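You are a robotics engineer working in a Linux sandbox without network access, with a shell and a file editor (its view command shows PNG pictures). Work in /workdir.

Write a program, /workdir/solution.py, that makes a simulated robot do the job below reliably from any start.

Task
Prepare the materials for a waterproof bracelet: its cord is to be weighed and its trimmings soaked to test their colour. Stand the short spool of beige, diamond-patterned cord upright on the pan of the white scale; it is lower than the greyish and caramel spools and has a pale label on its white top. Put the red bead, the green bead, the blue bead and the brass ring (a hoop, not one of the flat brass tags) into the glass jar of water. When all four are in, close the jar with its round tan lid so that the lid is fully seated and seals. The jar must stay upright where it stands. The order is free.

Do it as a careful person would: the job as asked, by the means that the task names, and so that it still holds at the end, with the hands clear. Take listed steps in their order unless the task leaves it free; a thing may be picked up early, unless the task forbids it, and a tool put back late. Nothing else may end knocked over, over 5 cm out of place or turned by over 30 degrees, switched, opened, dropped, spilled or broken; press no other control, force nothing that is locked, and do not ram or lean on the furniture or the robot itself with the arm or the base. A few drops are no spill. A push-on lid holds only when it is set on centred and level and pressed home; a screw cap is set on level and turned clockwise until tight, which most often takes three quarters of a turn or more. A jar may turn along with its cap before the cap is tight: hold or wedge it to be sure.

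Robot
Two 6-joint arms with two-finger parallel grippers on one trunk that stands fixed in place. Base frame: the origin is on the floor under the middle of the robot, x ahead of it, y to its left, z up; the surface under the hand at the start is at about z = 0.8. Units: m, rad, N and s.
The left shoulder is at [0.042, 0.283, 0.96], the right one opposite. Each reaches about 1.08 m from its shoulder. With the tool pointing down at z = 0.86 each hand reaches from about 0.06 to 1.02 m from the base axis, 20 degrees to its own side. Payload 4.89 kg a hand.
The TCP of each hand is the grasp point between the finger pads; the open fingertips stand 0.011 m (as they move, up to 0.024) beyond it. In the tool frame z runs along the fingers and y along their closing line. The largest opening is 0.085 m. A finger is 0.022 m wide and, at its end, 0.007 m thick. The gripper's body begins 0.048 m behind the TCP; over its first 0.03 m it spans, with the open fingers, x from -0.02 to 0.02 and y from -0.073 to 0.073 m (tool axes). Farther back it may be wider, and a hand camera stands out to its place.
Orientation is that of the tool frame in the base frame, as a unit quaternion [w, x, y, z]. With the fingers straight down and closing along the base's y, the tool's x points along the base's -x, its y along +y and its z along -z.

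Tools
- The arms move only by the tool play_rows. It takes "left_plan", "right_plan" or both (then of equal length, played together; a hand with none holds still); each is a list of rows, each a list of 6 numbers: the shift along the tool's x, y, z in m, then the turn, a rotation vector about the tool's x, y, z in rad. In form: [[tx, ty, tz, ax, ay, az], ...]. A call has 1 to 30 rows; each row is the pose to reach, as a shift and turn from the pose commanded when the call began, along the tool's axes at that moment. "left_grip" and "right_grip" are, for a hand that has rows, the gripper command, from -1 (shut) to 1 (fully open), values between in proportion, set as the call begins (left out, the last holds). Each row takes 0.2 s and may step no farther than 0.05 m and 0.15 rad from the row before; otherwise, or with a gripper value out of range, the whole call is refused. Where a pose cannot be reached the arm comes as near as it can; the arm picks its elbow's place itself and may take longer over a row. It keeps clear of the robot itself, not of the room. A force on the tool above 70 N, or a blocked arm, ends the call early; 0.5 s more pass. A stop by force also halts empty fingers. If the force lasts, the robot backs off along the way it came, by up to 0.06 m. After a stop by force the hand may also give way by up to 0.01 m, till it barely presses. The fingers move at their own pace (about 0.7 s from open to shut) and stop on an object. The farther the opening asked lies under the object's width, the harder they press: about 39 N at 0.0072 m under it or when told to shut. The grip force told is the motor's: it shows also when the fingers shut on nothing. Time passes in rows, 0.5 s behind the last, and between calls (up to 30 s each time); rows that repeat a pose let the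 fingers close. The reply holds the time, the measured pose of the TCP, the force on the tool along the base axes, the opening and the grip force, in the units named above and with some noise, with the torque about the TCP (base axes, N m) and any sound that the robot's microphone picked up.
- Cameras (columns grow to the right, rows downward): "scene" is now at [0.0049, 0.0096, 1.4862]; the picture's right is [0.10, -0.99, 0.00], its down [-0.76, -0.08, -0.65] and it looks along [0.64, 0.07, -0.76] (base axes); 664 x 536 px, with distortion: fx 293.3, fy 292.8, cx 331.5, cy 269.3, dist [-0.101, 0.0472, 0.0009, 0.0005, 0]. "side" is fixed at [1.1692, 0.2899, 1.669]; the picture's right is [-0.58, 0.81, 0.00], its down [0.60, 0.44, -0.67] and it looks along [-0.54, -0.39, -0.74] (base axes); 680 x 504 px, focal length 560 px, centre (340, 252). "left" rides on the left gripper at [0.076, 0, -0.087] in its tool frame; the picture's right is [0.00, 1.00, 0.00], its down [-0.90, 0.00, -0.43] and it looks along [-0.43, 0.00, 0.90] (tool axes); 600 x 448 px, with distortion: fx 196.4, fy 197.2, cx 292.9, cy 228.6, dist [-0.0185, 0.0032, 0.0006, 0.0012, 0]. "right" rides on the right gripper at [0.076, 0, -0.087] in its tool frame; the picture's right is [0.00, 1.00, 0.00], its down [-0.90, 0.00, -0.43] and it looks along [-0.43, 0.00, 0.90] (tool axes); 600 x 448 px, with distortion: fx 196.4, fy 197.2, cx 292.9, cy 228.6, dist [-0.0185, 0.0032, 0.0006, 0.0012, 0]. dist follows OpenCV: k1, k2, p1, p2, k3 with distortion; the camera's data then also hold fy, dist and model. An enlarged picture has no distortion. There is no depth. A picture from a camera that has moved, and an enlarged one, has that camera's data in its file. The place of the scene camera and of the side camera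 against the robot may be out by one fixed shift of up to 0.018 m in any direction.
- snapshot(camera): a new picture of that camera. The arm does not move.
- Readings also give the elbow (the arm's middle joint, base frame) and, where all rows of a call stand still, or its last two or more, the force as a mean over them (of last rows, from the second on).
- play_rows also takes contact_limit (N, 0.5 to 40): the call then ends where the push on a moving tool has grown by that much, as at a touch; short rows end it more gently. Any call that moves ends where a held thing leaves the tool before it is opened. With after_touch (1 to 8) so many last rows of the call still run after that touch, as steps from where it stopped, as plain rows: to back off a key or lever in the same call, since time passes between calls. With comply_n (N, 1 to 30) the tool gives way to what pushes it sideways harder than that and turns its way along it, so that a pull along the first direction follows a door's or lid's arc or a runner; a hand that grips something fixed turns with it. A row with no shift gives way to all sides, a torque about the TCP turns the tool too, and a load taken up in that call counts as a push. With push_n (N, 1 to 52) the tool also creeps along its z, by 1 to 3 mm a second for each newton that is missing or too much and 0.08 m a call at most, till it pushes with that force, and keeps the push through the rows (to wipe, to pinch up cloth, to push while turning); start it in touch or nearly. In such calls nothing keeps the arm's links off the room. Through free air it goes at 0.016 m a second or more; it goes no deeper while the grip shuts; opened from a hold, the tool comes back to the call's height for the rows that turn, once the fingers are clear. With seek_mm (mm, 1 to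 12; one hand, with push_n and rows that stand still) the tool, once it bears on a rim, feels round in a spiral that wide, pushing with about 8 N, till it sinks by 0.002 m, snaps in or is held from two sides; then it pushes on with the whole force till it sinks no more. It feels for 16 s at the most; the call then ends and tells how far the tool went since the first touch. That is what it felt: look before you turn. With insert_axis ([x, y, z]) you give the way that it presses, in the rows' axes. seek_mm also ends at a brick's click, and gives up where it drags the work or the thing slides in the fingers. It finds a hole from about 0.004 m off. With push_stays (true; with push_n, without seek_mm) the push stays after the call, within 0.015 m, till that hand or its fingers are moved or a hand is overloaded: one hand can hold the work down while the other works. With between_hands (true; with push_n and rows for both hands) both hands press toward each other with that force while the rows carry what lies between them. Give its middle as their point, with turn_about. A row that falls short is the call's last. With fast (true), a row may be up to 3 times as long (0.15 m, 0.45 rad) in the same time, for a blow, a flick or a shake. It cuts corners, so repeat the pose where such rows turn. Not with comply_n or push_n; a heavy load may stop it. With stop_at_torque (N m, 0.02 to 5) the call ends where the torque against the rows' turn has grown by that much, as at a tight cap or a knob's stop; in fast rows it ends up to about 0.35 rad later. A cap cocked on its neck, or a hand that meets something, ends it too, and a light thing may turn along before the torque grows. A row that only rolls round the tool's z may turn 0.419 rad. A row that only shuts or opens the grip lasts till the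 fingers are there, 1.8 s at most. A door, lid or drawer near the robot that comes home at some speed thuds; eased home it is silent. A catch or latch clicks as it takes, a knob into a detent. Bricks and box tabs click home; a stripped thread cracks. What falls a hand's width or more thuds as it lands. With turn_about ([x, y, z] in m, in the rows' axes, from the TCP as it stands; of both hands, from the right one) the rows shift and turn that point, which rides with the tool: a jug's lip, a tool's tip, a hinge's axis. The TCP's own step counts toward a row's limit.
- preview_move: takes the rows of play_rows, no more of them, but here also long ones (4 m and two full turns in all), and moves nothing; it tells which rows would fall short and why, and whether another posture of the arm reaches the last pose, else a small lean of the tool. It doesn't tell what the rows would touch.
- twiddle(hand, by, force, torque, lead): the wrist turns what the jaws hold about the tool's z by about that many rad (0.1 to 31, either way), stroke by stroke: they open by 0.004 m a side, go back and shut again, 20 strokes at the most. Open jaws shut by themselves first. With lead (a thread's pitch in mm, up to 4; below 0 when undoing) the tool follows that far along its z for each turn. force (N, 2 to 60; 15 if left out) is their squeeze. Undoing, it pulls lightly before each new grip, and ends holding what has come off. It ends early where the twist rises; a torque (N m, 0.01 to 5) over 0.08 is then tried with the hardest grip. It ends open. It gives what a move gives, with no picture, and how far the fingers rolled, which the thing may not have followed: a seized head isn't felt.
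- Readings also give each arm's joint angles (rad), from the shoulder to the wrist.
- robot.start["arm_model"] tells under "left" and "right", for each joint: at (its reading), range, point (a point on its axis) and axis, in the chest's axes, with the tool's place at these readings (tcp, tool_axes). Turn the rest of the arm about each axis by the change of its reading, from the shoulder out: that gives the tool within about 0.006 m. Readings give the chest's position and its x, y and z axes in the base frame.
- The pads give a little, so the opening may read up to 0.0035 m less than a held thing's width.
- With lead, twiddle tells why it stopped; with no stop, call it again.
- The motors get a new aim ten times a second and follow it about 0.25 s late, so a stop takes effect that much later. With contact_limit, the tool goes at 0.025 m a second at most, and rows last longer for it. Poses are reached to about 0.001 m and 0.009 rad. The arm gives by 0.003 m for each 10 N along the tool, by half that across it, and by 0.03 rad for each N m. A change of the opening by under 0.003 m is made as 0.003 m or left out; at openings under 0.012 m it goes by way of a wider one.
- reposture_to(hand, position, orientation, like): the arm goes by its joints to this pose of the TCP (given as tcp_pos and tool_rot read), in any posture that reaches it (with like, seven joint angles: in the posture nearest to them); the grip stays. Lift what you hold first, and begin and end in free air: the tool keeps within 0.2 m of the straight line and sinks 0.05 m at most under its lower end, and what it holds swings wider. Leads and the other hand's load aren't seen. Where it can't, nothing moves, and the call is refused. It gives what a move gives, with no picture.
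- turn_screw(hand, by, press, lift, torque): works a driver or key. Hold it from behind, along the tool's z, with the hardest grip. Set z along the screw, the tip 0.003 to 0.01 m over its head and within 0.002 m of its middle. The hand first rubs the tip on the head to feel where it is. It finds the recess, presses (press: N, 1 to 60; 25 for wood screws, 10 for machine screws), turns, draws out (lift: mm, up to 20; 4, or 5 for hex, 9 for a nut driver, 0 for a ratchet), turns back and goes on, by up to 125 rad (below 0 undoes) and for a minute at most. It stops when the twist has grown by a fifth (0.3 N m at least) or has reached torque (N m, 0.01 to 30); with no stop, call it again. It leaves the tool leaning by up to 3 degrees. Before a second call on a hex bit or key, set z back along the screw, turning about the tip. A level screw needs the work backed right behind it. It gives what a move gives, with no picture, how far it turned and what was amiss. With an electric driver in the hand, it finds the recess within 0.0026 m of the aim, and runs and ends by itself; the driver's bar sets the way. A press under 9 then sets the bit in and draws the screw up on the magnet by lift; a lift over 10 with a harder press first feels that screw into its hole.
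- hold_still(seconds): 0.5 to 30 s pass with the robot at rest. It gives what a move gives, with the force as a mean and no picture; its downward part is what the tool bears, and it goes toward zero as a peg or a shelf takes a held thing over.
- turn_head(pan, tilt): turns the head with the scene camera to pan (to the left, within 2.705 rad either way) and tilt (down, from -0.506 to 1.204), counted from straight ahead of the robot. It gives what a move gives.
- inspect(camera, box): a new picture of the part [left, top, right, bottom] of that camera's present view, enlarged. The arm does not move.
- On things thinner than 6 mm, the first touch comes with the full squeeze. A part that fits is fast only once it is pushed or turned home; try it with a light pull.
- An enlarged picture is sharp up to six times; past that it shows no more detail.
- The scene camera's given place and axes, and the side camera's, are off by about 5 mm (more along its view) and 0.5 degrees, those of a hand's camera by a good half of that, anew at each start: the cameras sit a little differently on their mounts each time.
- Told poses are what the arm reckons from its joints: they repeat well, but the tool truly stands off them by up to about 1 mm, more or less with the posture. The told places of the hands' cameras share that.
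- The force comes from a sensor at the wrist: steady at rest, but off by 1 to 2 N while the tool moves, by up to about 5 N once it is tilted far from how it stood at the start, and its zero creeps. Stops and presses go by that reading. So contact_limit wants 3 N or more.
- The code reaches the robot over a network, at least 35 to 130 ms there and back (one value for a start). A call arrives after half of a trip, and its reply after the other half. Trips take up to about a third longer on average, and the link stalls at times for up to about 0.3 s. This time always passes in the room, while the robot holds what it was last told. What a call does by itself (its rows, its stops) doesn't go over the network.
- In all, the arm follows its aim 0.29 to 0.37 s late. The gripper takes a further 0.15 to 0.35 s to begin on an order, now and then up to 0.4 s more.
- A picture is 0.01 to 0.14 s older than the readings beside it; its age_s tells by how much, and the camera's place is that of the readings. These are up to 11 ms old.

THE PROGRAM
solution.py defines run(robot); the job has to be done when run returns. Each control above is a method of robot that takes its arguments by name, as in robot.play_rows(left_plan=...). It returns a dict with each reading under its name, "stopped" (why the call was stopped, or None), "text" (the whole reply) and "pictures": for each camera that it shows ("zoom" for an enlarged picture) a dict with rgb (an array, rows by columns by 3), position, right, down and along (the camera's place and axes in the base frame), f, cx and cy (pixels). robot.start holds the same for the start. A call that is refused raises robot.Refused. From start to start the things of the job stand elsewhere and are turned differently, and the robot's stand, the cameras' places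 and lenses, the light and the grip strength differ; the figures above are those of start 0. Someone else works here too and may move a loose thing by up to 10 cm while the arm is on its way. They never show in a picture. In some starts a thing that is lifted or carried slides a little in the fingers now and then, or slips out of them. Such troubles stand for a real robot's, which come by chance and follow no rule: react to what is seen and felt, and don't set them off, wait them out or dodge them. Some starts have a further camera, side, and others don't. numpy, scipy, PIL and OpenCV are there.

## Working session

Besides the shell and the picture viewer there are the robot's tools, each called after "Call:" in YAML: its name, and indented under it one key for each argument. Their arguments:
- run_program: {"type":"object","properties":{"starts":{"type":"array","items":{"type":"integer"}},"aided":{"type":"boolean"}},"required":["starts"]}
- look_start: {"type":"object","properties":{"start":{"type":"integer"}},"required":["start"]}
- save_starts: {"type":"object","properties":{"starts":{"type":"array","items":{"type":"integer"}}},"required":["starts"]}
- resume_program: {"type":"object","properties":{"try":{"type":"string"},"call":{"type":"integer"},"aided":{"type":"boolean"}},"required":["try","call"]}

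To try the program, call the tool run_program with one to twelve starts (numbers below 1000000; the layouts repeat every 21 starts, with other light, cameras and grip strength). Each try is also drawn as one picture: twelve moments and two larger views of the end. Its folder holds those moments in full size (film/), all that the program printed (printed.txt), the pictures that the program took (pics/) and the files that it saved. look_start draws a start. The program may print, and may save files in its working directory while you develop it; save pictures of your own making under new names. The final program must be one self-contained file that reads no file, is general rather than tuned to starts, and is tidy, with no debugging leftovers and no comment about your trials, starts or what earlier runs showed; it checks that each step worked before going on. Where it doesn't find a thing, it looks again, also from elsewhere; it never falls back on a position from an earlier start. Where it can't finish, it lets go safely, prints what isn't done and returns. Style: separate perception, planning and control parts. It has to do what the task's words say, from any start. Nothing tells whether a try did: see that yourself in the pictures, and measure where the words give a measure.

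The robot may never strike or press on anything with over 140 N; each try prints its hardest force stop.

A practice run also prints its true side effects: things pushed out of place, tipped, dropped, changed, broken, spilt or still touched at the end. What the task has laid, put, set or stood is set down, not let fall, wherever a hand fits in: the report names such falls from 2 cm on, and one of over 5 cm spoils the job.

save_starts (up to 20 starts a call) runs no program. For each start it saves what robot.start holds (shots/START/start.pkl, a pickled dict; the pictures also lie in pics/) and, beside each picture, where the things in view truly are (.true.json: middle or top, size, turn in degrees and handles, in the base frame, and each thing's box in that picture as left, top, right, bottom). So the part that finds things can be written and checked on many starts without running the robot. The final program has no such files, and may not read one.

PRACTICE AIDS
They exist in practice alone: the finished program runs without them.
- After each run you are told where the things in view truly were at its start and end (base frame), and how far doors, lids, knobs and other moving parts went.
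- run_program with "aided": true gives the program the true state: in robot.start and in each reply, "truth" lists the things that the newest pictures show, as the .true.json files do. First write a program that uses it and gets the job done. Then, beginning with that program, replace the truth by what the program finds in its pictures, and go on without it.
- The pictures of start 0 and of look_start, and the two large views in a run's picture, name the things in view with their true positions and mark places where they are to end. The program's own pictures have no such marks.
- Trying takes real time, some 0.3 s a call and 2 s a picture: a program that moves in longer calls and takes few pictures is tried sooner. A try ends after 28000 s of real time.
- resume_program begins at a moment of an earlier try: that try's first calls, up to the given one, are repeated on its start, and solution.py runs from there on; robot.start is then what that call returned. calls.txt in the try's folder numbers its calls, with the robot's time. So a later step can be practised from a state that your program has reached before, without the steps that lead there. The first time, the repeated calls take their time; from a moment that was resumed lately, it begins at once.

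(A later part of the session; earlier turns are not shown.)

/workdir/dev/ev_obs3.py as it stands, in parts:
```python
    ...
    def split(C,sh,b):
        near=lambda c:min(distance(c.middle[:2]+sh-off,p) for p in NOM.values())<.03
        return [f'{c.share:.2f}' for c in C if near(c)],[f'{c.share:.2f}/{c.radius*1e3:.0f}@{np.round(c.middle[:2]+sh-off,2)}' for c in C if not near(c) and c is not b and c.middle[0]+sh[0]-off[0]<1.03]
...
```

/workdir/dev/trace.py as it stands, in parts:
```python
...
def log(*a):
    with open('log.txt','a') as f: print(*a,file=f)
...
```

Call:
run_program:
  starts: [161,159,155,149,147,148,150,151,152,153]

```text
start 161: the program ran to its end; ended at 504 s after 265 calls; force stops 0; side effects: none; picture: runs/029_start161/film.png
truly, at the start (base frame, m): beige diamond cord spool middle [0.867, 0.055, 0.843], turned 14.0 degrees; scale pan top [0.828, -0.325, 0.844], turned -90.0 degrees; red bead middle [0.38, 0.066, 0.808], turned 134.0 degrees; glass storage jar middle [0.571, -0.091, 0.857], turned 104.0 degrees; green bead middle [0.45, 0.21, 0.808], turned -127.0 degrees; blue bead middle [0.512, 0.221, 0.808], turned 67.0 degrees; brass lead ring middle [0.676, -0.179, 0.802], turned 39.0 degrees; pink camouflage cord spool middle [0.728, 0.168, 0.859], turned -63.0 degrees; white cord spool middle [0.747, 0.316, 0.856], turned -90.0 degrees; lid middle [0.55, -0.23, 0.813], turned -90.0 degrees; pink camouflage cord end middle [0.784, 0.172, 0.804]
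truly, at the end (base frame, m): beige diamond cord spool middle [0.825, -0.324, 0.887], turned 15.0 degrees; scale pan top [0.828, -0.325, 0.844], turned -90.0 degrees; red bead middle [0.572, -0.093, 0.813], turned -126.0 degrees; glass storage jar middle [0.571, -0.092, 0.857], turned 104.0 degrees; green bead middle [0.538, -0.08, 0.815], turned 101.0 degrees; blue bead middle [0.593, -0.088, 0.815], turned -52.0 degrees; brass lead ring middle [0.57, -0.091, 0.807], turned 34.0 degrees; sealer's switch middle [0.732, -0.604, 0.858], slid to 0.0 (shut 0.0, open 0.016); sealer's wire guard middle [0.797, -0.575, 0.882], turned to -0.0 degrees (shut 0.0, open 105.0); scale's gram and metre key middle [0.713, -0.391, 0.838], slid to -0.0 (shut 0.0, open 0.004)
truly, parts that move: sealer's switch slides from 0 (shut) to 16 (open) mm: 0 at the start, 0 to 0 on the way, 0 at the end; sealer's wire guard turns from 0 (shut) to 105 (open) degrees: -0 at the start, -0 to -0 on the way, -0 at the end; scale's gram and metre key slides from 0 (shut) to 4 (open) mm: -0 at the start, -0 to -0 on the way, -0 at the end; scale's ON key slides from 0 (shut) to 4 (open) mm: -0 at the start, -0 to -0 on the way, -0 at the end; scale's ZERO key slides from 0 (shut) to 4 (open) mm: -0 at the start, -0 to -0 on the way, -0 at the end; scale pan slides from -2 (shut) to 8 (open) mm: -0 at the start, -0 to 0.5 on the way, 0.4 at the end; jig's thumb screw turns from 0 (shut) to 90 (open) degrees: 0 at the start, 0 to 0 on the way, 0 at the end; jig's sliding post slides from 0 (shut) to 80 (open) mm: 0 at the start, 0 to 0 on the way, 0 at the end
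green bead in the jar: the fingers did not close on it
All done.

start 159: the program ran to its end; ended at 502 s after 251 calls; force stops 0; side effects: none; picture: runs/029_start159/film.png
truly, at the start (base frame, m): beige diamond cord spool middle [0.971, 0.259, 0.843], turned -81.0 degrees; scale pan top [0.929, -0.175, 0.844], turned -90.0 degrees; red bead middle [0.785, 0.107, 0.808], turned 51.0 degrees; glass storage jar middle [0.896, 0.137, 0.857], turned 91.0 degrees; green bead middle [0.768, 0.488, 0.808], turned -50.0 degrees; blue bead middle [0.611, 0.185, 0.808], turned 159.0 degrees; brass lead ring middle [0.511, 0.093, 0.802], turned -53.0 degrees; lid middle [0.65, -0.08, 0.813], turned -90.0 degrees; pink camouflage cord spool middle [0.828, 0.318, 0.859], turned -63.0 degrees; scale's ON key middle [0.813, -0.185, 0.838], slid to -0.0 (shut 0.0, open 0.004); scale's ZERO key middle [0.813, -0.213, 0.838], slid to -0.0 (shut 0.0, open 0.004); white cord spool middle [0.847, 0.466, 0.856], turned -90.0 degrees; scale's gram and metre key middle [0.813, -0.241, 0.838], slid to -0.0 (shut 0.0, open 0.004)
truly, at the end (base frame, m): beige diamond cord spool middle [0.93, -0.174, 0.887], turned -110.0 degrees; scale pan top [0.928, -0.175, 0.844], turned -90.0 degrees; red bead middle [0.899, 0.114, 0.815], turned 33.0 degrees; glass storage jar middle [0.896, 0.137, 0.857], turned 91.0 degrees; green bead middle [0.86, 0.145, 0.815], turned -23.0 degrees; blue bead middle [0.88, 0.149, 0.815], turned 151.0 degrees; brass lead ring middle [0.87, 0.127, 0.807], turned 41.0 degrees
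truly, parts that move: scale's ON key slides from 0 (shut) to 4 (open) mm: -0 at the start, -0 to -0 on the way, -0 at the end; scale's ZERO key slides from 0 (shut) to 4 (open) mm: -0 at the start, -0 to -0 on the way, -0 at the end; scale's gram and metre key slides from 0 (shut) to 4 (open) mm: -0 at the start, -0 to -0 on the way, -0 at the end; scale pan slides from -2 (shut) to 8 (open) mm: -0 at the start, -0 to 0.4 on the way, 0.4 at the end; sealer's wire guard turns from 0 (shut) to 105 (open) degrees: -0 at the start, -0 to -0 on the way, -0 at the end; sealer's switch slides from 0 (shut) to 16 (open) mm: 0 at the start, 0 to 0 on the way, 0 at the end; jig's thumb screw turns from 0 (shut) to 90 (open) degrees: 0 at the start, 0 to 0 on the way, 0 at the end; jig's sliding post slides from 0 (shut) to 80 (open) mm: 0 at the start, 0 to 0 on the way, 0 at the end
brass ring in the jar: stopped in row 21 (left hand): the held thing left the tool; the commanded pose is now the measured one
blue bead in the jar: the fingers did not close on it
All done.

start 155: the program ran to its end; ended at 1021 s after 508 calls; force stops 0; side effects: brass loop on the floor; picture: runs/029_start155/film.png
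truly, at the start (base frame, m): beige diamond cord spool middle [0.869, 0.179, 0.845], turned -77.0 degrees; scale pan top [0.829, -0.225, 0.844], turned -90.0 degrees; red bead middle [0.476, 0.471, 0.808], turned 127.0 degrees; glass storage jar middle [0.584, -0.001, 0.857], turned -93.0 degrees; green bead middle [0.554, 0.459, 0.808], turned 151.0 degrees; blue bead middle [0.504, 0.229, 0.808], turned -113.0 degrees; brass lead ring middle [0.419, 0.225, 0.802], turned -104.0 degrees; lid middle [0.55, -0.13, 0.813], turned -90.0 degrees; scale's ON key middle [0.713, -0.235, 0.838], slid to -0.0 (shut 0.0, open 0.004); scale's ZERO key middle [0.713, -0.263, 0.838], slid to -0.0 (shut 0.0, open 0.004); scale's gram and metre key middle [0.713, -0.291, 0.838], slid to -0.0 (shut 0.0, open 0.004); cord scale middle [0.795, -0.225, 0.815], turned -90.0 degrees; scale pan middle [0.829, -0.225, 0.841], slid to -0.0 (shut -0.002, open 0.008); white cord spool middle [0.747, 0.416, 0.856], turned -90.0 degrees; pink camouflage cord spool middle [0.728, 0.268, 0.859], turned -63.0 degrees
truly, at the end (base frame, m): beige diamond cord spool middle [0.832, -0.224, 0.887], turned -68.0 degrees; scale pan top [0.828, -0.225, 0.844], turned -90.0 degrees; red bead middle [0.598, -0.019, 0.858], turned 68.0 degrees; glass storage jar middle [0.584, -0.001, 0.857], turned -93.0 degrees; green bead middle [0.562, 0.021, 0.858], turned -164.0 degrees; blue bead middle [0.581, -0.001, 0.858], turned -123.0 degrees; brass lead ring middle [0.311, -0.178, 0.002], turned -15.0 degrees; press lever middle [0.83, -0.755, 1.07], turned to -0.0 degrees (shut 0.0, open 72.0); sealer's switch middle [0.732, -0.504, 0.858], slid to 0.0 (shut 0.0, open 0.016); press ram middle [0.795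, -0.72, 0.93], slid to 0.0 (shut -0.001, open 0.024); sealer's wire guard middle [0.798, -0.475, 0.882], turned to -0.0 degrees (shut 0.0, open 105.0); white cord spool middle [0.747, 0.416, 0.856], turned -90.0 degrees
truly, parts that move: scale's ON key slides from 0 (shut) to 4 (open) mm: -0 at the start, -0 to -0 on the way, -0 at the end; scale's ZERO key slides from 0 (shut) to 4 (open) mm: -0 at the start, -0 to -0 on the way, -0 at the end; scale's gram and metre key slides from 0 (shut) to 4 (open) mm: -0 at the start, -0 to -0 on the way, -0 at the end; scale pan slides from -2 (shut) to 8 (open) mm: -0 at the start, -0 to 0.4 on the way, 0.4 at the end; press lever turns from 0 (shut) to 72 (open) degrees: -0 at the start, -0 to -0 on the way, -0 at the end; sealer's switch slides from 0 (shut) to 16 (open) mm: 0 at the start, 0 to 0 on the way, 0 at the end; press ram slides from -1 (shut) to 24 (open) mm: 0 at the start, 0 to 0 on the way, 0 at the end; sealer's wire guard turns from 0 (shut) to 105 (open) degrees: -0 at the start, -0 to -0 on the way, -0 at the end
brass ring in the jar: stopped in row 13 (left hand): the held thing left the tool; the commanded pose is now the measured one
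brass ring in the jar: the brass ring is nowhere to be seen
brass ring in the jar: the brass ring is nowhere to be seen
brass ring in the jar: the brass ring is nowhere to be seen
brass ring in the jar: the brass ring is nowhere to be seen
brass ring in the jar: the brass ring is nowhere to be seen
brass ring in the jar: the brass ring is nowhere to be seen
brass ring in the jar: the brass ring is nowhere to be seen
Not done: brass ring in the jar, jar closed

start 149: the program ran to its end; ended at 515 s after 262 calls; force stops 0; side effects: none; picture: runs/029_start149/film.png
truly, at the start (base frame, m): beige diamond cord spool middle [0.922, 0.085, 0.843], turned -82.0 degrees; scale pan top [0.878, -0.325, 0.844], turned -90.0 degrees; red bead middle [0.518, 0.247, 0.808], turned 68.0 degrees; glass storage jar middle [0.566, -0.106, 0.857], turned -96.0 degrees; green bead middle [0.547, 0.069, 0.808], turned 98.0 degrees; blue bead middle [0.543, 0.166, 0.808], turned -20.0 degrees; brass lead ring middle [0.676, 0.072, 0.802], turned -65.0 degrees; lid middle [0.6, -0.23, 0.813], turned -90.0 degrees; scale's ON key middle [0.763, -0.335, 0.838], slid to -0.0 (shut 0.0, open 0.004); scale's ZERO key middle [0.763, -0.363, 0.838], slid to -0.0 (shut 0.0, open 0.004); scale's gram and metre key middle [0.763, -0.391, 0.838], slid to -0.0 (shut 0.0, open 0.004); pink camouflage cord spool middle [0.778, 0.168, 0.859], turned -63.0 degrees; cord scale middle [0.845, -0.325, 0.815], turned -90.0 degrees; scale pan middle [0.878, -0.325, 0.841], slid to -0.0 (shut -0.002, open 0.008); white cord spool middle [0.797, 0.316, 0.856], turned -90.0 degrees
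truly, at the end (base frame, m): beige diamond cord spool middle [0.88, -0.325, 0.887], turned -81.0 degrees; scale pan top [0.878, -0.325, 0.844], turned -90.0 degrees; red bead middle [0.556, -0.074, 0.815], turned -50.0 degrees; glass storage jar middle [0.566, -0.106, 0.857], turned -96.0 degrees; green bead middle [0.567, -0.101, 0.815], turned 115.0 degrees; blue bead middle [0.572, -0.138, 0.815], turned 111.0 degrees; brass lead ring middle [0.566, -0.106, 0.807], turned -67.0 degrees; sealer's switch middle [0.782, -0.604, 0.858], slid to 0.0 (shut 0.0, open 0.016)
truly, parts that move: scale's ON key slides from 0 (shut) to 4 (open) mm: -0 at the start, -0 to -0 on the way, -0 at the end; scale's ZERO key slides from 0 (shut) to 4 (open) mm: -0 at the start, -0 to -0 on the way, -0 at the end; scale's gram and metre key slides from 0 (shut) to 4 (open) mm: -0 at the start, -0 to -0 on the way, -0 at the end; scale pan slides from -2 (shut) to 8 (open) mm: -0 at the start, -0 to 0.4 on the way, 0.4 at the end; sealer's switch slides from 0 (shut) to 16 (open) mm: 0 at the start, 0 to 0 on the way, 0 at the end; sealer's wire guard turns from 0 (shut) to 105 (open) degrees: -0 at the start, -0 to -0 on the way, -0 at the end; jig's thumb screw turns from 0 (shut) to 90 (open) degrees: 0 at the start, 0 to 0 on the way, 0 at the end; jig's sliding post slides from 0 (shut) to 80 (open) mm: 0 at the start, 0 to 0 on the way, 0 at the end
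red bead in the jar: the red bead is no longer where it was
All done.

start 147: the program ran to its end; ended at 504 s after 266 calls; force stops 0; side effects: none; picture: runs/029_start147/film.png
truly, at the start (base frame, m): beige diamond cord spool middle [0.932, 0.063, 0.843], turned 60.0 degrees; scale pan top [0.879, -0.325, 0.844], turned -90.0 degrees; red bead middle [0.643, 0.202, 0.808], turned 12.0 degrees; glass storage jar middle [0.802, -0.097, 0.857], turned -64.0 degrees; green bead middle [0.591, 0.26, 0.808], turned -47.0 degrees; blue bead middle [0.586, -0.125, 0.808], turned -160.0 degrees; brass lead ring middle [0.499, -0.134, 0.802], turned 22.0 degrees; pink camouflage cord spool middle [0.778, 0.168, 0.859], turned -63.0 degrees; white cord spool middle [0.797, 0.316, 0.856], turned -90.0 degrees; lid middle [0.6, -0.23, 0.813], turned -90.0 degrees
truly, at the end (base frame, m): beige diamond cord spool middle [0.879, -0.324, 0.887], turned 40.0 degrees; scale pan top [0.878, -0.325, 0.844], turned -90.0 degrees; red bead middle [0.776, -0.116, 0.813], turned 57.0 degrees; glass storage jar middle [0.802, -0.097, 0.857], turned -64.0 degrees; green bead middle [0.829, -0.104, 0.813], turned 50.0 degrees; blue bead middle [0.825, -0.078, 0.813], turned 33.0 degrees; brass lead ring middle [0.801, -0.097, 0.807], turned 23.0 degrees; sealer's switch middle [0.782, -0.604, 0.858], slid to 0.0 (shut 0.0, open 0.016)
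truly, parts that move: sealer's switch slides from 0 (shut) to 16 (open) mm: 0 at the start, 0 to 0 on the way, 0 at the end; scale's ON key slides from 0 (shut) to 4 (open) mm: -0 at the start, -0 to -0 on the way, -0 at the end; scale's ZERO key slides from 0 (shut) to 4 (open) mm: -0 at the start, -0 to -0 on the way, -0 at the end; scale's gram and metre key slides from 0 (shut) to 4 (open) mm: -0 at the start, -0 to -0 on the way, -0 at the end; scale pan slides from -2 (shut) to 8 (open) mm: -0 at the start, -0 to 0.6 on the way, 0.4 at the end; sealer's wire guard turns from 0 (shut) to 105 (open) degrees: -0 at the start, -0 to -0 on the way, -0 at the end; jig's thumb screw turns from 0 (shut) to 90 (open) degrees: 0 at the start, 0 to 0 on the way, 0 at the end; jig's sliding post slides from 0 (shut) to 80 (open) mm: 0 at the start, 0 to 0 on the way, 0 at the end
blue bead in the jar: the fingers did not close on it
All done.

start 148: the program ran to its end; ended at 452 s after 237 calls; force stops 0; side effects: none; picture: runs/029_start148/film.png
truly, at the start (base frame, m): beige diamond cord spool middle [0.871, 0.109, 0.843], turned -81.0 degrees; scale pan top [0.829, -0.325, 0.844], turned -90.0 degrees; red bead middle [0.451, 0.333, 0.808], turned -95.0 degrees; glass storage jar middle [0.834, -0.045, 0.857], turned -12.0 degrees; green bead middle [0.671, 0.417, 0.808], turned 148.0 degrees; blue bead middle [0.648, -0.098, 0.808], turned 30.0 degrees; brass lead ring middle [0.518, -0.025, 0.802], turned -149.0 degrees; pink camouflage cord spool middle [0.728, 0.168, 0.859], turned -63.0 degrees; white cord spool middle [0.747, 0.316, 0.856], turned -90.0 degrees; pink camouflage cord end middle [0.784, 0.172, 0.804]; lid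 middle [0.55, -0.23, 0.813], turned -90.0 degrees; fuchsia cord spool middle [0.891, 0.351, 0.843], turned -52.0 degrees
truly, at the end (base frame, m): beige diamond cord spool middle [0.829, -0.327, 0.887], turned -79.0 degrees; scale pan top [0.829, -0.325, 0.844], turned -90.0 degrees; red bead middle [0.818, -0.06, 0.813], turned 129.0 degrees; glass storage jar middle [0.835, -0.045, 0.857], turned -12.0 degrees; green bead middle [0.821, -0.021, 0.815], turned -22.0 degrees; blue bead middle [0.85, -0.017, 0.813], turned 32.0 degrees; brass lead ring middle [0.835, -0.044, 0.807], turned -153.0 degrees; sealer's switch middle [0.732, -0.604, 0.858], slid to 0.0 (shut 0.0, open 0.016); sealer's wire guard middle [0.798, -0.575, 0.882], turned to -0.0 degrees (shut 0.0, open 105.0); scale's gram and metre key middle [0.713, -0.391, 0.838], slid to -0.0 (shut 0.0, open 0.004)
truly, parts that move: sealer's switch slides from 0 (shut) to 16 (open) mm: 0 at the start, 0 to 0 on the way, 0 at the end; sealer's wire guard turns from 0 (shut) to 105 (open) degrees: -0 at the start, -0 to -0 on the way, -0 at the end; scale's gram and metre key slides from 0 (shut) to 4 (open) mm: -0 at the start, -0 to -0 on the way, -0 at the end; scale's ON key slides from 0 (shut) to 4 (open) mm: -0 at the start, -0 to -0 on the way, -0 at the end; scale's ZERO key slides from 0 (shut) to 4 (open) mm: -0 at the start, -0 to -0 on the way, -0 at the end; scale pan slides from -2 (shut) to 8 (open) mm: -0 at the start, -0 to 0.4 on the way, 0.4 at the end; jig's thumb screw turns from 0 (shut) to 90 (open) degrees: 0 at the start, 0 to 0 on the way, 0 at the end; jig's sliding post slides from 0 (shut) to 80 (open) mm: 0 at the start, 0 to 0 on the way, 0 at the end
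All done.

start 150: the program ran to its end; ended at 492 s after 256 calls; force stops 0; side effects: none; picture: runs/029_start150/film.png
truly, at the start (base frame, m): beige diamond cord spool middle [0.871, 0.059, 0.843], turned -81.0 degrees; scale pan top [0.828, -0.375, 0.844], turned -90.0 degrees; red bead middle [0.636, 0.158, 0.808], turned -76.0 degrees; glass storage jar middle [0.73, -0.135, 0.857], turned 110.0 degrees; green bead middle [0.476, 0.319, 0.808], turned -138.0 degrees; blue bead middle [0.391, 0.084, 0.808], turned 99.0 degrees; brass lead ring middle [0.405, -0.162, 0.802], turned -102.0 degrees; lid middle [0.55, -0.28, 0.813], turned -90.0 degrees; pink camouflage cord spool middle [0.728, 0.118, 0.859], turned -63.0 degrees; white cord spool middle [0.747, 0.266, 0.856], turned -90.0 degrees; scale's ON key middle [0.713, -0.385, 0.838], slid to -0.0 (shut 0.0, open 0.004); scale's ZERO key middle [0.713, -0.413, 0.838], slid to -0.0 (shut 0.0, open 0.004)
truly, at the end (base frame, m): beige diamond cord spool middle [0.83, -0.376, 0.887], turned -91.0 degrees; scale pan top [0.828, -0.375, 0.844], turned -90.0 degrees; red bead middle [0.753, -0.116, 0.815], turned 93.0 degrees; glass storage jar middle [0.73, -0.135, 0.857], turned 110.0 degrees; green bead middle [0.702, -0.126, 0.813], turned -143.0 degrees; blue bead middle [0.73, -0.134, 0.813], turned 105.0 degrees; brass lead ring middle [0.73, -0.135, 0.807], turned -100.0 degrees; sealer's switch middle [0.732, -0.654, 0.858], slid to 0.0 (shut 0.0, open 0.016); scale's gram and metre key middle [0.713, -0.441, 0.838], slid to -0.0 (shut 0.0, open 0.004); sealer's wire guard middle [0.797, -0.625, 0.882], turned to -0.0 degrees (shut 0.0, open 105.0); scale's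 ZERO key middle [0.713, -0.413, 0.838], slid to -0.0 (shut 0.0, open 0.004)
truly, parts that move: scale's ON key slides from 0 (shut) to 4 (open) mm: -0 at the start, -0 to -0 on the way, -0 at the end; scale's ZERO key slides from 0 (shut) to 4 (open) mm: -0 at the start, -0 to -0 on the way, -0 at the end; sealer's switch slides from 0 (shut) to 16 (open) mm: 0 at the start, 0 to 0 on the way, 0 at the end; scale's gram and metre key slides from 0 (shut) to 4 (open) mm: -0 at the start, -0 to -0 on the way, -0 at the end; sealer's wire guard turns from 0 (shut) to 105 (open) degrees: -0 at the start, -0 to -0 on the way, -0 at the end; scale pan slides from -2 (shut) to 8 (open) mm: -0 at the start, -0 to 0.5 on the way, 0.4 at the end; jig's thumb screw turns from 0 (shut) to 90 (open) degrees: 0 at the start, 0 to 0 on the way, 0 at the end; jig's sliding post slides from 0 (shut) to 80 (open) mm: 0 at the start, 0 to 0 on the way, 0 at the end
green bead in the jar: the green bead is no longer where it was
All done.

start 151: the program ran to its end; ended at 476 s after 241 calls; force stops 0; side effects: none; picture: runs/029_start151/film.png
truly, at the start (base frame, m): beige diamond cord spool middle [0.96, -0.009, 0.843], turned -93.0 degrees; scale pan top [0.928, -0.375, 0.844], turned -90.0 degrees; red bead middle [0.519, 0.062, 0.808], turned 132.0 degrees; glass storage jar middle [0.819, -0.161, 0.857], turned 47.0 degrees; green bead middle [0.607, 0.38, 0.808], turned -151.0 degrees; blue bead middle [0.588, 0.138, 0.808], turned 49.0 degrees; brass lead ring middle [0.612, -0.012, 0.802], turned 67.0 degrees; lid middle [0.65, -0.28, 0.813], turned -90.0 degrees
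truly, at the end (base frame, m): beige diamond cord spool middle [0.929, -0.374, 0.887], turned -93.0 degrees; scale pan top [0.928, -0.375, 0.844], turned -90.0 degrees; red bead middle [0.854, -0.159, 0.813], turned -36.0 degrees; glass storage jar middle [0.819, -0.161, 0.857], turned 47.0 degrees; green bead middle [0.791, -0.184, 0.815], turned 23.0 degrees; blue bead middle [0.817, -0.161, 0.815], turned -169.0 degrees; brass lead ring middle [0.818, -0.162, 0.807], turned 66.0 degrees
truly, parts that move: scale's ON key slides from 0 (shut) to 4 (open) mm: -0 at the start, -0 to -0 on the way, -0 at the end; scale's ZERO key slides from 0 (shut) to 4 (open) mm: -0 at the start, -0 to -0 on the way, -0 at the end; scale's gram and metre key slides from 0 (shut) to 4 (open) mm: -0 at the start, -0 to -0 on the way, -0 at the end; scale pan slides from -2 (shut) to 8 (open) mm: -0 at the start, -0 to 0.4 on the way, 0.4 at the end; sealer's wire guard turns from 0 (shut) to 105 (open) degrees: -0 at the start, -0 to -0 on the way, -0 at the end; sealer's switch slides from 0 (shut) to 16 (open) mm: 0 at the start, 0 to 0 on the way, 0 at the end; jig's thumb screw turns from 0 (shut) to 90 (open) degrees: 0 at the start, 0 to 0 on the way, 0 at the end; jig's sliding post slides from 0 (shut) to 80 (open) mm: 0 at the start, 0 to 0 on the way, 0 at the end
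All done.

start 152: the program ran to its end; ended at 491 s after 258 calls; force stops 0; side effects: none; picture: runs/029_start152/film.png
truly, at the start (base frame, m): beige diamond cord spool middle [0.876, 0.111, 0.843], turned 0.0 degrees; scale pan top [0.829, -0.275, 0.844], turned -90.0 degrees; red bead middle [0.555, 0.296, 0.808], turned 11.0 degrees; glass storage jar middle [0.604, -0.032, 0.857], turned 155.0 degrees; green bead middle [0.614, 0.295, 0.808], turned -49.0 degrees; blue bead middle [0.403, -0.12, 0.808], turned -18.0 degrees; brass lead ring middle [0.396, 0.056, 0.802], turned 120.0 degrees; pink camouflage cord spool middle [0.728, 0.218, 0.859], turned -63.0 degrees; white cord spool middle [0.747, 0.366, 0.856], turned -90.0 degrees; lid middle [0.55, -0.18, 0.813], turned -90.0 degrees; pink camouflage cord end middle [0.784, 0.222, 0.804]
truly, at the end (base frame, m): beige diamond cord spool middle [0.831, -0.274, 0.887], turned -9.0 degrees; scale pan top [0.829, -0.275, 0.844], turned -90.0 degrees; red bead middle [0.575, -0.013, 0.813], turned 159.0 degrees; glass storage jar middle [0.604, -0.032, 0.857], turned 155.0 degrees; green bead middle [0.623, -0.062, 0.815], turned 82.0 degrees; blue bead middle [0.606, -0.032, 0.813], turned -17.0 degrees; brass lead ring middle [0.604, -0.033, 0.807], turned 113.0 degrees; sealer's switch middle [0.732, -0.554, 0.858], slid to 0.0 (shut 0.0, open 0.016); press lever middle [0.83, -0.805, 1.07], turned to -0.0 degrees (shut 0.0, open 72.0); sealer's wire guard middle [0.798, -0.525, 0.882], turned to -0.0 degrees (shut 0.0, open 105.0); press ram middle [0.795, -0.77, 0.93], slid to 0.0 (shut -0.001, open 0.024)
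truly, parts that move: sealer's switch slides from 0 (shut) to 16 (open) mm: 0 at the start, 0 to 0 on the way, 0 at the end; press lever turns from 0 (shut) to 72 (open) degrees: -0 at the start, -0 to -0 on the way, -0 at the end; sealer's wire guard turns from 0 (shut) to 105 (open) degrees: -0 at the start, -0 to -0 on the way, -0 at the end; press ram slides from -1 (shut) to 24 (open) mm: 0 at the start, 0 to 0 on the way, 0 at the end; scale's ON key slides from 0 (shut) to 4 (open) mm: -0 at the start, -0 to -0 on the way, -0 at the end; scale's ZERO key slides from 0 (shut) to 4 (open) mm: -0 at the start, -0 to -0 on the way, -0 at the end; scale's gram and metre key slides from 0 (shut) to 4 (open) mm: -0 at the start, -0 to -0 on the way, -0 at the end; scale pan slides from -2 (shut) to 8 (open) mm: -0 at the start, -0 to 0.5 on the way, 0.4 at the end
brass ring in the jar: stopped in row 5 (left hand): the held thing left the tool; the commanded pose is now the measured one
All done.

start 153: the program ran to its end; ended at 440 s after 238 calls; force stops 0; side effects: none; picture: runs/029_start153/film.png
truly, at the start (base frame, m): beige diamond cord spool middle [0.887, 0.14, 0.843], turned -82.0 degrees; scale pan top [0.828, -0.225, 0.844], turned -90.0 degrees; red bead middle [0.405, 0.05, 0.808], turned 55.0 degrees; glass storage jar middle [0.649, 0.101, 0.857], turned -116.0 degrees; green bead middle [0.556, 0.467, 0.808], turned -14.0 degrees; blue bead middle [0.487, 0.102, 0.808], turned -154.0 degrees; brass lead ring middle [0.484, 0.021, 0.802], turned 134.0 degrees; lid middle [0.55, -0.13, 0.813], turned -90.0 degrees; pink camouflage cord spool middle [0.728, 0.268, 0.859], turned -63.0 degrees
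truly, at the end (base frame, m): beige diamond cord spool middle [0.829, -0.223, 0.887], turned -102.0 degrees; scale pan top [0.828, -0.225, 0.844], turned -90.0 degrees; red bead middle [0.638, 0.08, 0.813], turned 116.0 degrees; glass storage jar middle [0.649, 0.101, 0.857], turned -116.0 degrees; green bead middle [0.681, 0.088, 0.815], turned 118.0 degrees; blue bead middle [0.632, 0.112, 0.815], turned -133.0 degrees; brass lead ring middle [0.649, 0.1, 0.807], turned 135.0 degrees; press lever middle [0.83, -0.755, 1.07], turned to -0.0 degrees (shut 0.0, open 72.0); sealer's switch middle [0.732, -0.504, 0.858], slid to 0.0 (shut 0.0, open 0.016); press ram middle [0.795, -0.72, 0.93], slid to 0.0 (shut -0.001, open 0.024); sealer's wire guard middle [0.797, -0.475, 0.882], turned to -0.0 degrees (shut 0.0, open 105.0); white cord spool middle [0.747, 0.416, 0.856], turned -90.0 degrees
truly, parts that move: press lever turns from 0 (shut) to 72 (open) degrees: -0 at the start, -0 to -0 on the way, -0 at the end; sealer's switch slides from 0 (shut) to 16 (open) mm: 0 at the start, 0 to 0 on the way, 0 at the end; press ram slides from -1 (shut) to 24 (open) mm: 0 at the start, 0 to 0 on the way, 0 at the end; sealer's wire guard turns from 0 (shut) to 105 (open) degrees: -0 at the start, -0 to -0 on the way, -0 at the end; scale's ON key slides from 0 (shut) to 4 (open) mm: -0 at the start, -0 to -0 on the way, -0 at the end; scale's ZERO key slides from 0 (shut) to 4 (open) mm: -0 at the start, -0 to -0 on the way, -0 at the end; scale's gram and metre key slides from 0 (shut) to 4 (open) mm: -0 at the start, -0 to -0 on the way, -0 at the end; scale pan slides from -2 (shut) to 8 (open) mm: -0 at the start, -0 to 0.6 on the way, 0.4 at the end
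All done.
```

```bash
cd /workdir; grep -l "left the tool" runs/0{21,24,25,29}_*/log.txt; for d in runs/029_start155 runs/029_start159 runs/029_start152; do echo == $d; n=$(grep -n "left the tool" $d/log.txt | head -1 | cut -d: -f1); sed -n "$((n-9)),$((n+3))p" $d/log.txt | cut -c1-260; done
```

```text
runs/021_start105/log.txt
runs/021_start112/log.txt
runs/021_start113/log.txt
runs/024_start115/log.txt
runs/024_start120/log.txt
runs/024_start121/log.txt
runs/024_start122/log.txt
runs/024_start123/log.txt
runs/025_start117/log.txt
runs/025_start119/log.txt
runs/029_start152/log.txt
runs/029_start155/log.txt
runs/029_start159/log.txt
== runs/029_start155
      #86 t=177.7 play contact_limit=8.00 l13:[0.4201,0.2243,0.8828,-0.0,-0.002,-0.002] F[0.1,0.0,0.0] w0.0428 
      #87 picture left
   spot(brass ring, left, [0.4194, 0.2244, 0.8], 0.0300) -> (View, ([0.4183, 0.2241, 0.8], 0.0000))
      #88 t=179.5 play  l5:[0.4181,0.2248,0.8472,-0.0,-0.002,-0.002] F[0.1,-0.6,-0.2] w0.0428 
      #89 t=180.4 play  l1:[0.4182,0.2238,0.8473,0.0,0.006,0.008] F[0.2,-0.3,-0.4] w0.0428 
      #90 t=182.4 play contact_limit=3.00 l6:[0.4184,0.2237,0.8283,0.0,0.006,0.008] F[0.2,-0.1,0.2] w0.0428 
      #91 t=184.0 play contact_limit=3.00 l6:[0.4183,0.2238,0.8222,0.0,0.006,0.008] F[0.4,0.1,0.7] w0.0428 stopped in row 5 (left hand): the force on the tool changed by as much as was asked; the commanded pose now lies on the row's line, as far along as th
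      #92 t=186.3 play left_grip=-0.52 l5:[0.4182,0.2235,0.8236,-0.0,0.004,0.002] F[0.1,-0.3,2.3] w0.0291 
   plan_release([0.4182, 0.2235, 0.8236, -0.0, 0.004, 0.002], [0.5846, -0.0015, 0.8], 0.0354) -> [0.5846, -0.0015, 0.9022, 0.0, 0.0, 0.0]
      #93 t=189.6 play  l18:[0.5138,0.0963,0.99,0.0,-0.004,-0.002] F[0.4,0.1,-0.3] w0.0185 heard: thud | stopped in row 13 (left hand): the held thing left the tool; the commanded pose is now the measured one
!! soak: stopped in row 13 (left hand): the held thing left the tool; the commanded pose is now the measured one
      #94 t=193.7 play  l17:[0.4796,0.5801,1.1698,0.0,0.002,-0.002] F[0.4,-0.5,-0.4] w0.0213 heard: thud, thud
      #95 t=198.5 play  r20:[0.6599,-0.0011,0.9892,0.0,0.0,-0.002] F[0.0,-0.2,0.5] w0.0851 
== runs/029_start159
      #82 t=169.7 play  l6:[0.5116,0.093,0.9902,0.0,0.002,-0.006] F[0.4,-1.0,-0.2] w0.042 
      #83 t=174.9 play contact_limit=8.00 l13:[0.5116,0.0928,0.8824,0.0,0.002,-0.004] F[-0.2,-0.9,-0.2] w0.042 
      #84 picture left
   spot(brass ring, left, [0.5114, 0.093, 0.8], 0.0300) -> (View, ([0.5107, 0.0923, 0.8], 0.0000))
      #85 t=176.8 play  l5:[0.5107,0.0925,0.8471,-0.0,0.0,0.006] F[-0.3,-0.2,-0.5] w0.042 
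      #86 t=178.8 play contact_limit=3.00 l6:[0.5104,0.0926,0.8279,-0.0,-0.002,0.006] F[0.3,-0.6,0.0] w0.042 
      #87 t=180.5 play contact_limit=3.00 l6:[0.5107,0.0922,0.8221,-0.0,0.0,0.004] F[-0.3,-0.1,1.2] w0.042 stopped in row 6 (left hand): the force on the tool changed by as much as was asked; the commanded pose now lies on the row's line, as far along as th
      #88 t=182.9 play left_grip=-0.52 l5:[0.5107,0.0922,0.8235,-0.0,0.0,0.002] F[-0.5,-1.1,3.3] w0.0295 
   plan_release([0.5107, 0.0922, 0.8235, -0.0, 0.0, 0.002], [0.8966, 0.1367, 0.8], 0.0354) -> [0.8966, 0.1367, 0.9022, 0.0, 0.0, 0.0]
      #89 t=187.6 play  l21:[0.8846,0.1422,0.9803,-0.002,-0.004,-0.004] F[-0.1,-0.7,0.1] w0.02 heard: thud | stopped in row 21 (left hand): the held thing left the tool; the commanded pose is now the measured one
!! soak: stopped in row 21 (left hand): the held thing left the tool; the commanded pose is now the measured one
      #90 t=192.0 play  l18:[0.8965,0.2123,0.9901,1.5708,0.0,0.0028] F[0.1,-1.5,-0.6] w0.02 
      #91 picture left
== runs/029_start152
      #84 t=171.4 play contact_limit=8.00 l13:[0.3967,0.057,0.8818,0.004,-0.002,-0.0] F[-0.3,0.1,0.1] w0.0419 
      #85 picture left
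   spot(brass ring, left, [0.3958, 0.0568, 0.8], 0.0300) -> (View, ([0.3955, 0.0565, 0.8], 0.0000))
      #86 t=173.2 play  l5:[0.3956,0.0571,0.8481,-0.006,0.006,-0.0] F[0.0,0.1,0.2] w0.0419 
      #87 t=174.1 play  l1:[0.3954,0.0557,0.8467,0.004,-0.002,-0.0] F[-0.2,0.2,-0.1] w0.0419 
      #88 t=175.9 play contact_limit=3.00 l6:[0.3954,0.0559,0.8274,0.004,-0.002,-0.0] F[-0.3,0.1,0.3] w0.0419 
      #89 t=177.5 play contact_limit=3.00 l6:[0.3955,0.0558,0.8221,0.004,-0.002,-0.0] F[0.1,0.2,0.5] w0.0419 stopped in row 5 (left hand): the force on the tool changed by as much as was asked; the commanded pose now lies on the row's line, as far along as th
      #90 t=179.6 play left_grip=-0.52 l5:[0.3958,0.0556,0.8236,0.004,-0.002,-0.0] F[-0.4,-0.3,3.4] w0.0301 
   plan_release([0.3958, 0.0556, 0.8236, 0.004, -0.002, -0.0], [0.6038, -0.033, 0.8], 0.0354) -> [0.6038, -0.033, 0.9022, 0.0, 0.0, 0.0]
      #91 t=181.1 play  l17:[0.3953,0.0561,0.9304,0.004,0.0,-0.002] F[0.0,0.7,-0.2] w0.02 stopped in row 5 (left hand): the held thing left the tool; the commanded pose is now the measured one
!! soak: stopped in row 5 (left hand): the held thing left the tool; the commanded pose is now the measured one
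      #92 t=185.9 play  l21:[0.4801,0.5801,1.1705,0.004,-0.002,-0.002] F[0.2,0.3,0.4] w0.02 
      #93 t=186.8 play  l1:[0.4802,0.5799,1.1704,0.004,-0.002,-0.0] F[0.3,0.1,0.2] w0.02 
```

View /workdir/runs/029_start155/film.png

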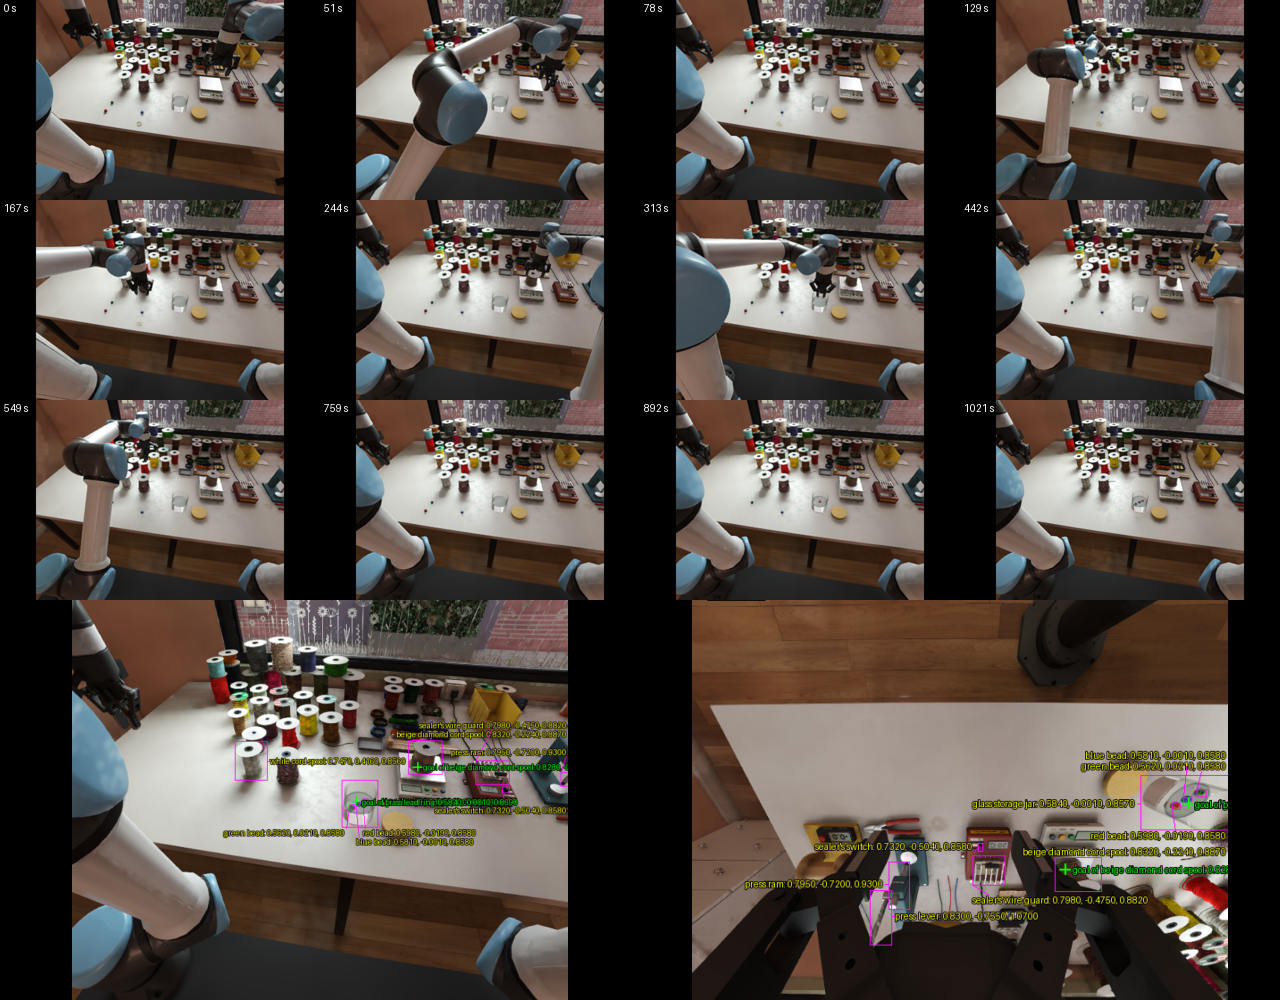

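```bash
cd /workdir; cat > dev/ev_slip.py <<'E'
import glob,re,json,sys,numpy as np
for d in sorted(sum((glob.glob(f'/workdir/runs/{p}_*') for p in sys.argv[1:]),[])):
    L=open(d+'/log.txt').read().split('\n'); name=None
    for i,l in enumerate(L):
        m=re.match(r'>> (soak\((.*)\)|weigh_spool|close_jar)',l)
        if m: name=m[2] or {'w':'beige spool','c':'lid'}[m[1][0]]
        if 'left the tool' in l and l.lstrip().startswith('#') and name!='lid':
            p=np.array(json.loads(re.search(r' [lr]\d+:(\[[^\]]*\])',l)[1]))
            land=None
            for k in L[i:]:
                s=re.search(r'spot\('+name+r'.*-> \(View, \((\[.*?\])',k)
                if s: land=np.array(json.loads(s[1])); break
                if 'sees_in_jar' in k and 'True' in k: land='jar'; break
            print(d[-12:],name,'tcp',p[:3].round(3),re.search(r'row \d+',l)[0],'landed',land if land is None or isinstance(land,str) else (land.round(3),round(float(np.linalg.norm(land[:2]-p[:2])),3)))
E
python3 dev/ev_slip.py 021 024 025 029; grep -h "did not close" -B4 runs/029_*/log.txt | grep -v "^--" | cut -c1-200 | head -24
```

```text
021_start105 brass ring tcp [ 0.801 -0.096  0.974] row 19 landed jar
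021_start112 brass ring tcp [ 0.597 -0.044  0.828] row 5 landed (array([ 0.593, -0.045,  0.8  ]), 0.004)
021_start113 beige spool tcp [0.83  0.027 0.932] row 13 landed (array([0.853, 0.06 , 0.8  ]), 0.041)
024_start115 brass ring tcp [0.527 0.16  0.904] row 11 landed jar
024_start120 red bead tcp [0.476 0.069 0.99 ] row 10 landed (array([0.423, 0.063, 0.8  ]), 0.053)
024_start121 green bead tcp [0.447 0.386 0.944] row 5 landed (array([0.511, 0.385, 0.8  ]), 0.065)
024_start122 brass ring tcp [ 0.78  -0.121  0.949] row 4 landed jar
024_start123 beige spool tcp [ 0.821 -0.192  0.933] row 16 landed (array([ 0.929, -0.052,  0.844]), 0.177)
024_start123 beige spool tcp [ 0.869 -0.194  0.955] row 7 landed (array([ 0.853, -0.2  ,  0.8  ]), 0.017)
025_start117 brass ring tcp [0.748 0.124 0.989] row 15 landed (array([0.687, 0.089, 0.8  ]), 0.07)
025_start117 brass ring tcp [0.7   0.094 0.99 ] row 9 landed (array([ 0.652, -0.016,  0.8  ]), 0.12)
025_start117 brass ring tcp [0.896 0.139 0.969] row 20 landed jar
025_start117 beige spool tcp [0.939 0.25  0.933] row 8 landed (array([0.962, 0.253, 0.8  ]), 0.023)
029_start152 brass ring tcp [0.395 0.056 0.93 ] row 5 landed (array([0.394, 0.137, 0.8  ]), 0.081)
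029_start155 brass ring tcp [0.514 0.096 0.99 ] row 13 landed jar
029_start159 brass ring tcp [0.885 0.142 0.98 ] row 21 landed jar
      #173 t=337.3 play contact_limit=3.00 r6:[0.5866,-0.1256,0.8233,-0.1743,0.0002,0.002] F[1.2,0.4,0.6] w0.0323 stopped in row 5 (right hand): the force on the tool changed by as much as was asked; 
      #174 t=338.2 play  r1:[0.5866,-0.1254,0.8253,-0.1743,0.0003,0.004] F[0.3,0.5,-0.2] w0.0323 
      #175 t=340.4 play right_grip=-0.74 r5:[0.5866,-0.1254,0.8253,-0.1743,0.0003,0.004] F[0.5,0.3,-0.1] w0.0112 
      #176 t=342.8 play right_grip=-0.22 r5:[0.5866,-0.1254,0.8253,-0.1743,0.0003,0.004] F[0.5,0.2,-0.2] w0.0333 
!! soak: the fingers did not close on it
      #150 t=296.7 play contact_limit=3.00 l6:[0.612,0.1847,0.8234,1.568,-0.0014,-0.0014] F[0.0,-1.4,0.7] w0.0325 stopped in row 6 (left hand): the force on the tool changed by as much as was asked; t
      #151 t=297.7 play  l1:[0.6123,0.1847,0.8254,1.568,-0.0014,-0.0014] F[-0.2,-1.1,-0.3] w0.0328 
      #152 t=299.9 play left_grip=-0.74 l5:[0.6124,0.1847,0.8255,1.5736,-0.0014,-0.0014] F[-0.5,-0.8,-0.1] w0.0107 
      #153 t=302.1 play left_grip=-0.22 l5:[0.6124,0.1847,0.8255,1.5736,-0.0014,-0.0014] F[-0.3,-0.9,-0.4] w0.0328 
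!! soak: the fingers did not close on it
      #143 t=270.1 play contact_limit=3.00 l6:[0.4509,0.2104,0.8231,-0.002,0.002,-0.0] F[0.2,0.0,0.4] w0.0329 stopped in row 5 (left hand): the force on the tool changed by as much as was asked; the c
      #144 t=270.9 play  l1:[0.4511,0.2103,0.825,-0.002,0.002,-0.0] F[0.4,-0.3,-0.2] w0.0329 
      #145 t=273.2 play left_grip=-0.74 l5:[0.451,0.2103,0.825,0.008,0.002,0.0] F[0.0,-0.1,-0.3] w0.0108 
      #146 t=275.5 play left_grip=-0.22 l5:[0.451,0.2103,0.825,0.008,0.002,0.0] F[0.2,-0.2,-0.2] w0.0329 
!! soak: the fingers did not close on it
```

```bash
cd /workdir; cat > dev/ev_moved.py <<'E'
import glob,re,json,sys,numpy as np,collections
C=collections.Counter(); n=0
for d in sorted(sum((glob.glob(f'/workdir/runs/{p}_*') for p in sys.argv[1:]),[])):
    L=open(d+'/log.txt').read().split('\n'); last={}; out=[]; n+=1; held=set()
    for l in L:
        m=re.match(r'>> (carry_lid|drag_lid)',l)
        if m: last.pop('lid',None)
        if l.startswith('>> spool_is_on_pan'): last.pop('beige spool',None)
        if 'left the tool' in l:
            for k in [k for k in last if 'bead' in k or 'ring' in k]: last.pop(k)
        s=re.search(r'spot\((.*?), \w+, .*, 0.0300\) -> \(View, \((\[.*?\])',l)
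        if s:
            p=np.array(json.loads(s[2]))
            if s[1] in last and np.linalg.norm((p-last[s[1]])[:2])>0.012: out.append((s[1],round(float(np.linalg.norm((p-last[s[1]])[:2])),3))); C[s[1]]+=1
            last[s[1]]=p
    if out: print(d[-12:],out)
print(n,C)
E
python3 dev/ev_moved.py 021 024 025 026 029; grep -c "jar is no longer" runs/0{21,24,25,26,29}_*/log.txt | grep -v ":0"
```

```text
021_start105 [('green bead', 0.072), ('lid', 0.242)]
021_start106 [('lid', 0.341)]
021_start107 [('lid', 0.129)]
021_start108 [('lid', 0.231)]
021_start109 [('blue bead', 0.087), ('lid', 0.207)]
021_start110 [('lid', 0.157)]
021_start111 [('lid', 0.252)]
021_start112 [('lid', 0.249)]
021_start113 [('lid', 0.133)]
021_start114 [('lid', 0.257)]
024_start115 [('beige spool', 0.022), ('lid', 0.342)]
024_start116 [('lid', 0.249)]
024_start117 [('beige spool', 0.025), ('beige spool', 0.017), ('lid', 0.328)]
024_start118 [('lid', 0.284)]
024_start120 [('lid', 0.225)]
024_start121 [('beige spool', 0.026), ('green bead', 0.09), ('lid', 0.27)]
024_start122 [('lid', 0.207)]
024_start123 [('beige spool', 0.027), ('lid', 0.259)]
024_start124 [('beige spool', 0.02), ('lid', 0.186)]
024_start125 [('lid', 0.226)]
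025_start117 [('lid', 0.33)]
025_start119 [('lid', 0.146)]
025_start140 [('lid', 0.146), ('lid', 0.137), ('lid', 0.137), ('lid', 0.126), ('lid', 0.121)]
026_start126 [('brass ring', 0.114), ('red bead', 0.017), ('red bead', 0.235), ('green bead', 0.13), ('blue bead', 0.057), ('blue bead', 0.076), ('blue bead', 0.126)]
026_start128 [('brass ring', 0.092), ('red bead', 0.042), ('red bead', 0.162), ('green bead', 0.042), ('blue bead', 0.018), ('blue bead', 0.072), ('blue bead', 0.05)]
026_start131 [('red bead', 0.207), ('green bead', 0.266), ('green bead', 0.017), ('blue bead', 0.066), ('blue bead', 0.112), ('blue bead', 0.19), ('blue bead', 0.15)]
026_start134 [('brass ring', 0.038), ('brass ring', 0.109), ('red bead', 0.014), ('red bead', 0.023), ('green bead', 0.113), ('green bead', 0.016), ('green bead', 0.114)]
026_start138 [('brass ring', 0.201), ('red bead', 0.069), ('red bead', 0.209), ('red bead', 0.053), ('red bead', 0.484), ('red bead', 0.013), ('green bead', 0.037), ('blue bead', 0.018), ('blue bead', 0.229), ('blue bead', 0.146)]
026_start140 [('brass ring', 0.019), ('red bead', 0.076), ('red bead', 0.054), ('red bead', 0.027), ('green bead', 0.295), ('blue bead', 0.036), ('blue bead', 0.156), ('blue bead', 0.109)]
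029_start147 [('blue bead', 0.053), ('lid', 0.241)]
029_start148 [('lid', 0.34)]
029_start149 [('red bead', 0.076), ('lid', 0.129)]
029_start150 [('green bead', 0.084), ('lid', 0.23)]
029_start151 [('lid', 0.207)]
029_start152 [('lid', 0.157)]
029_start153 [('lid', 0.25)]
029_start159 [('blue bead', 0.057), ('lid', 0.328)]
029_start161 [('green bead', 0.085), ('lid', 0.139)]
40 Counter({'lid': 36, 'blue bead': 19, 'red bead': 16, 'green bead': 13, 'beige spool': 6, 'brass ring': 6})
```

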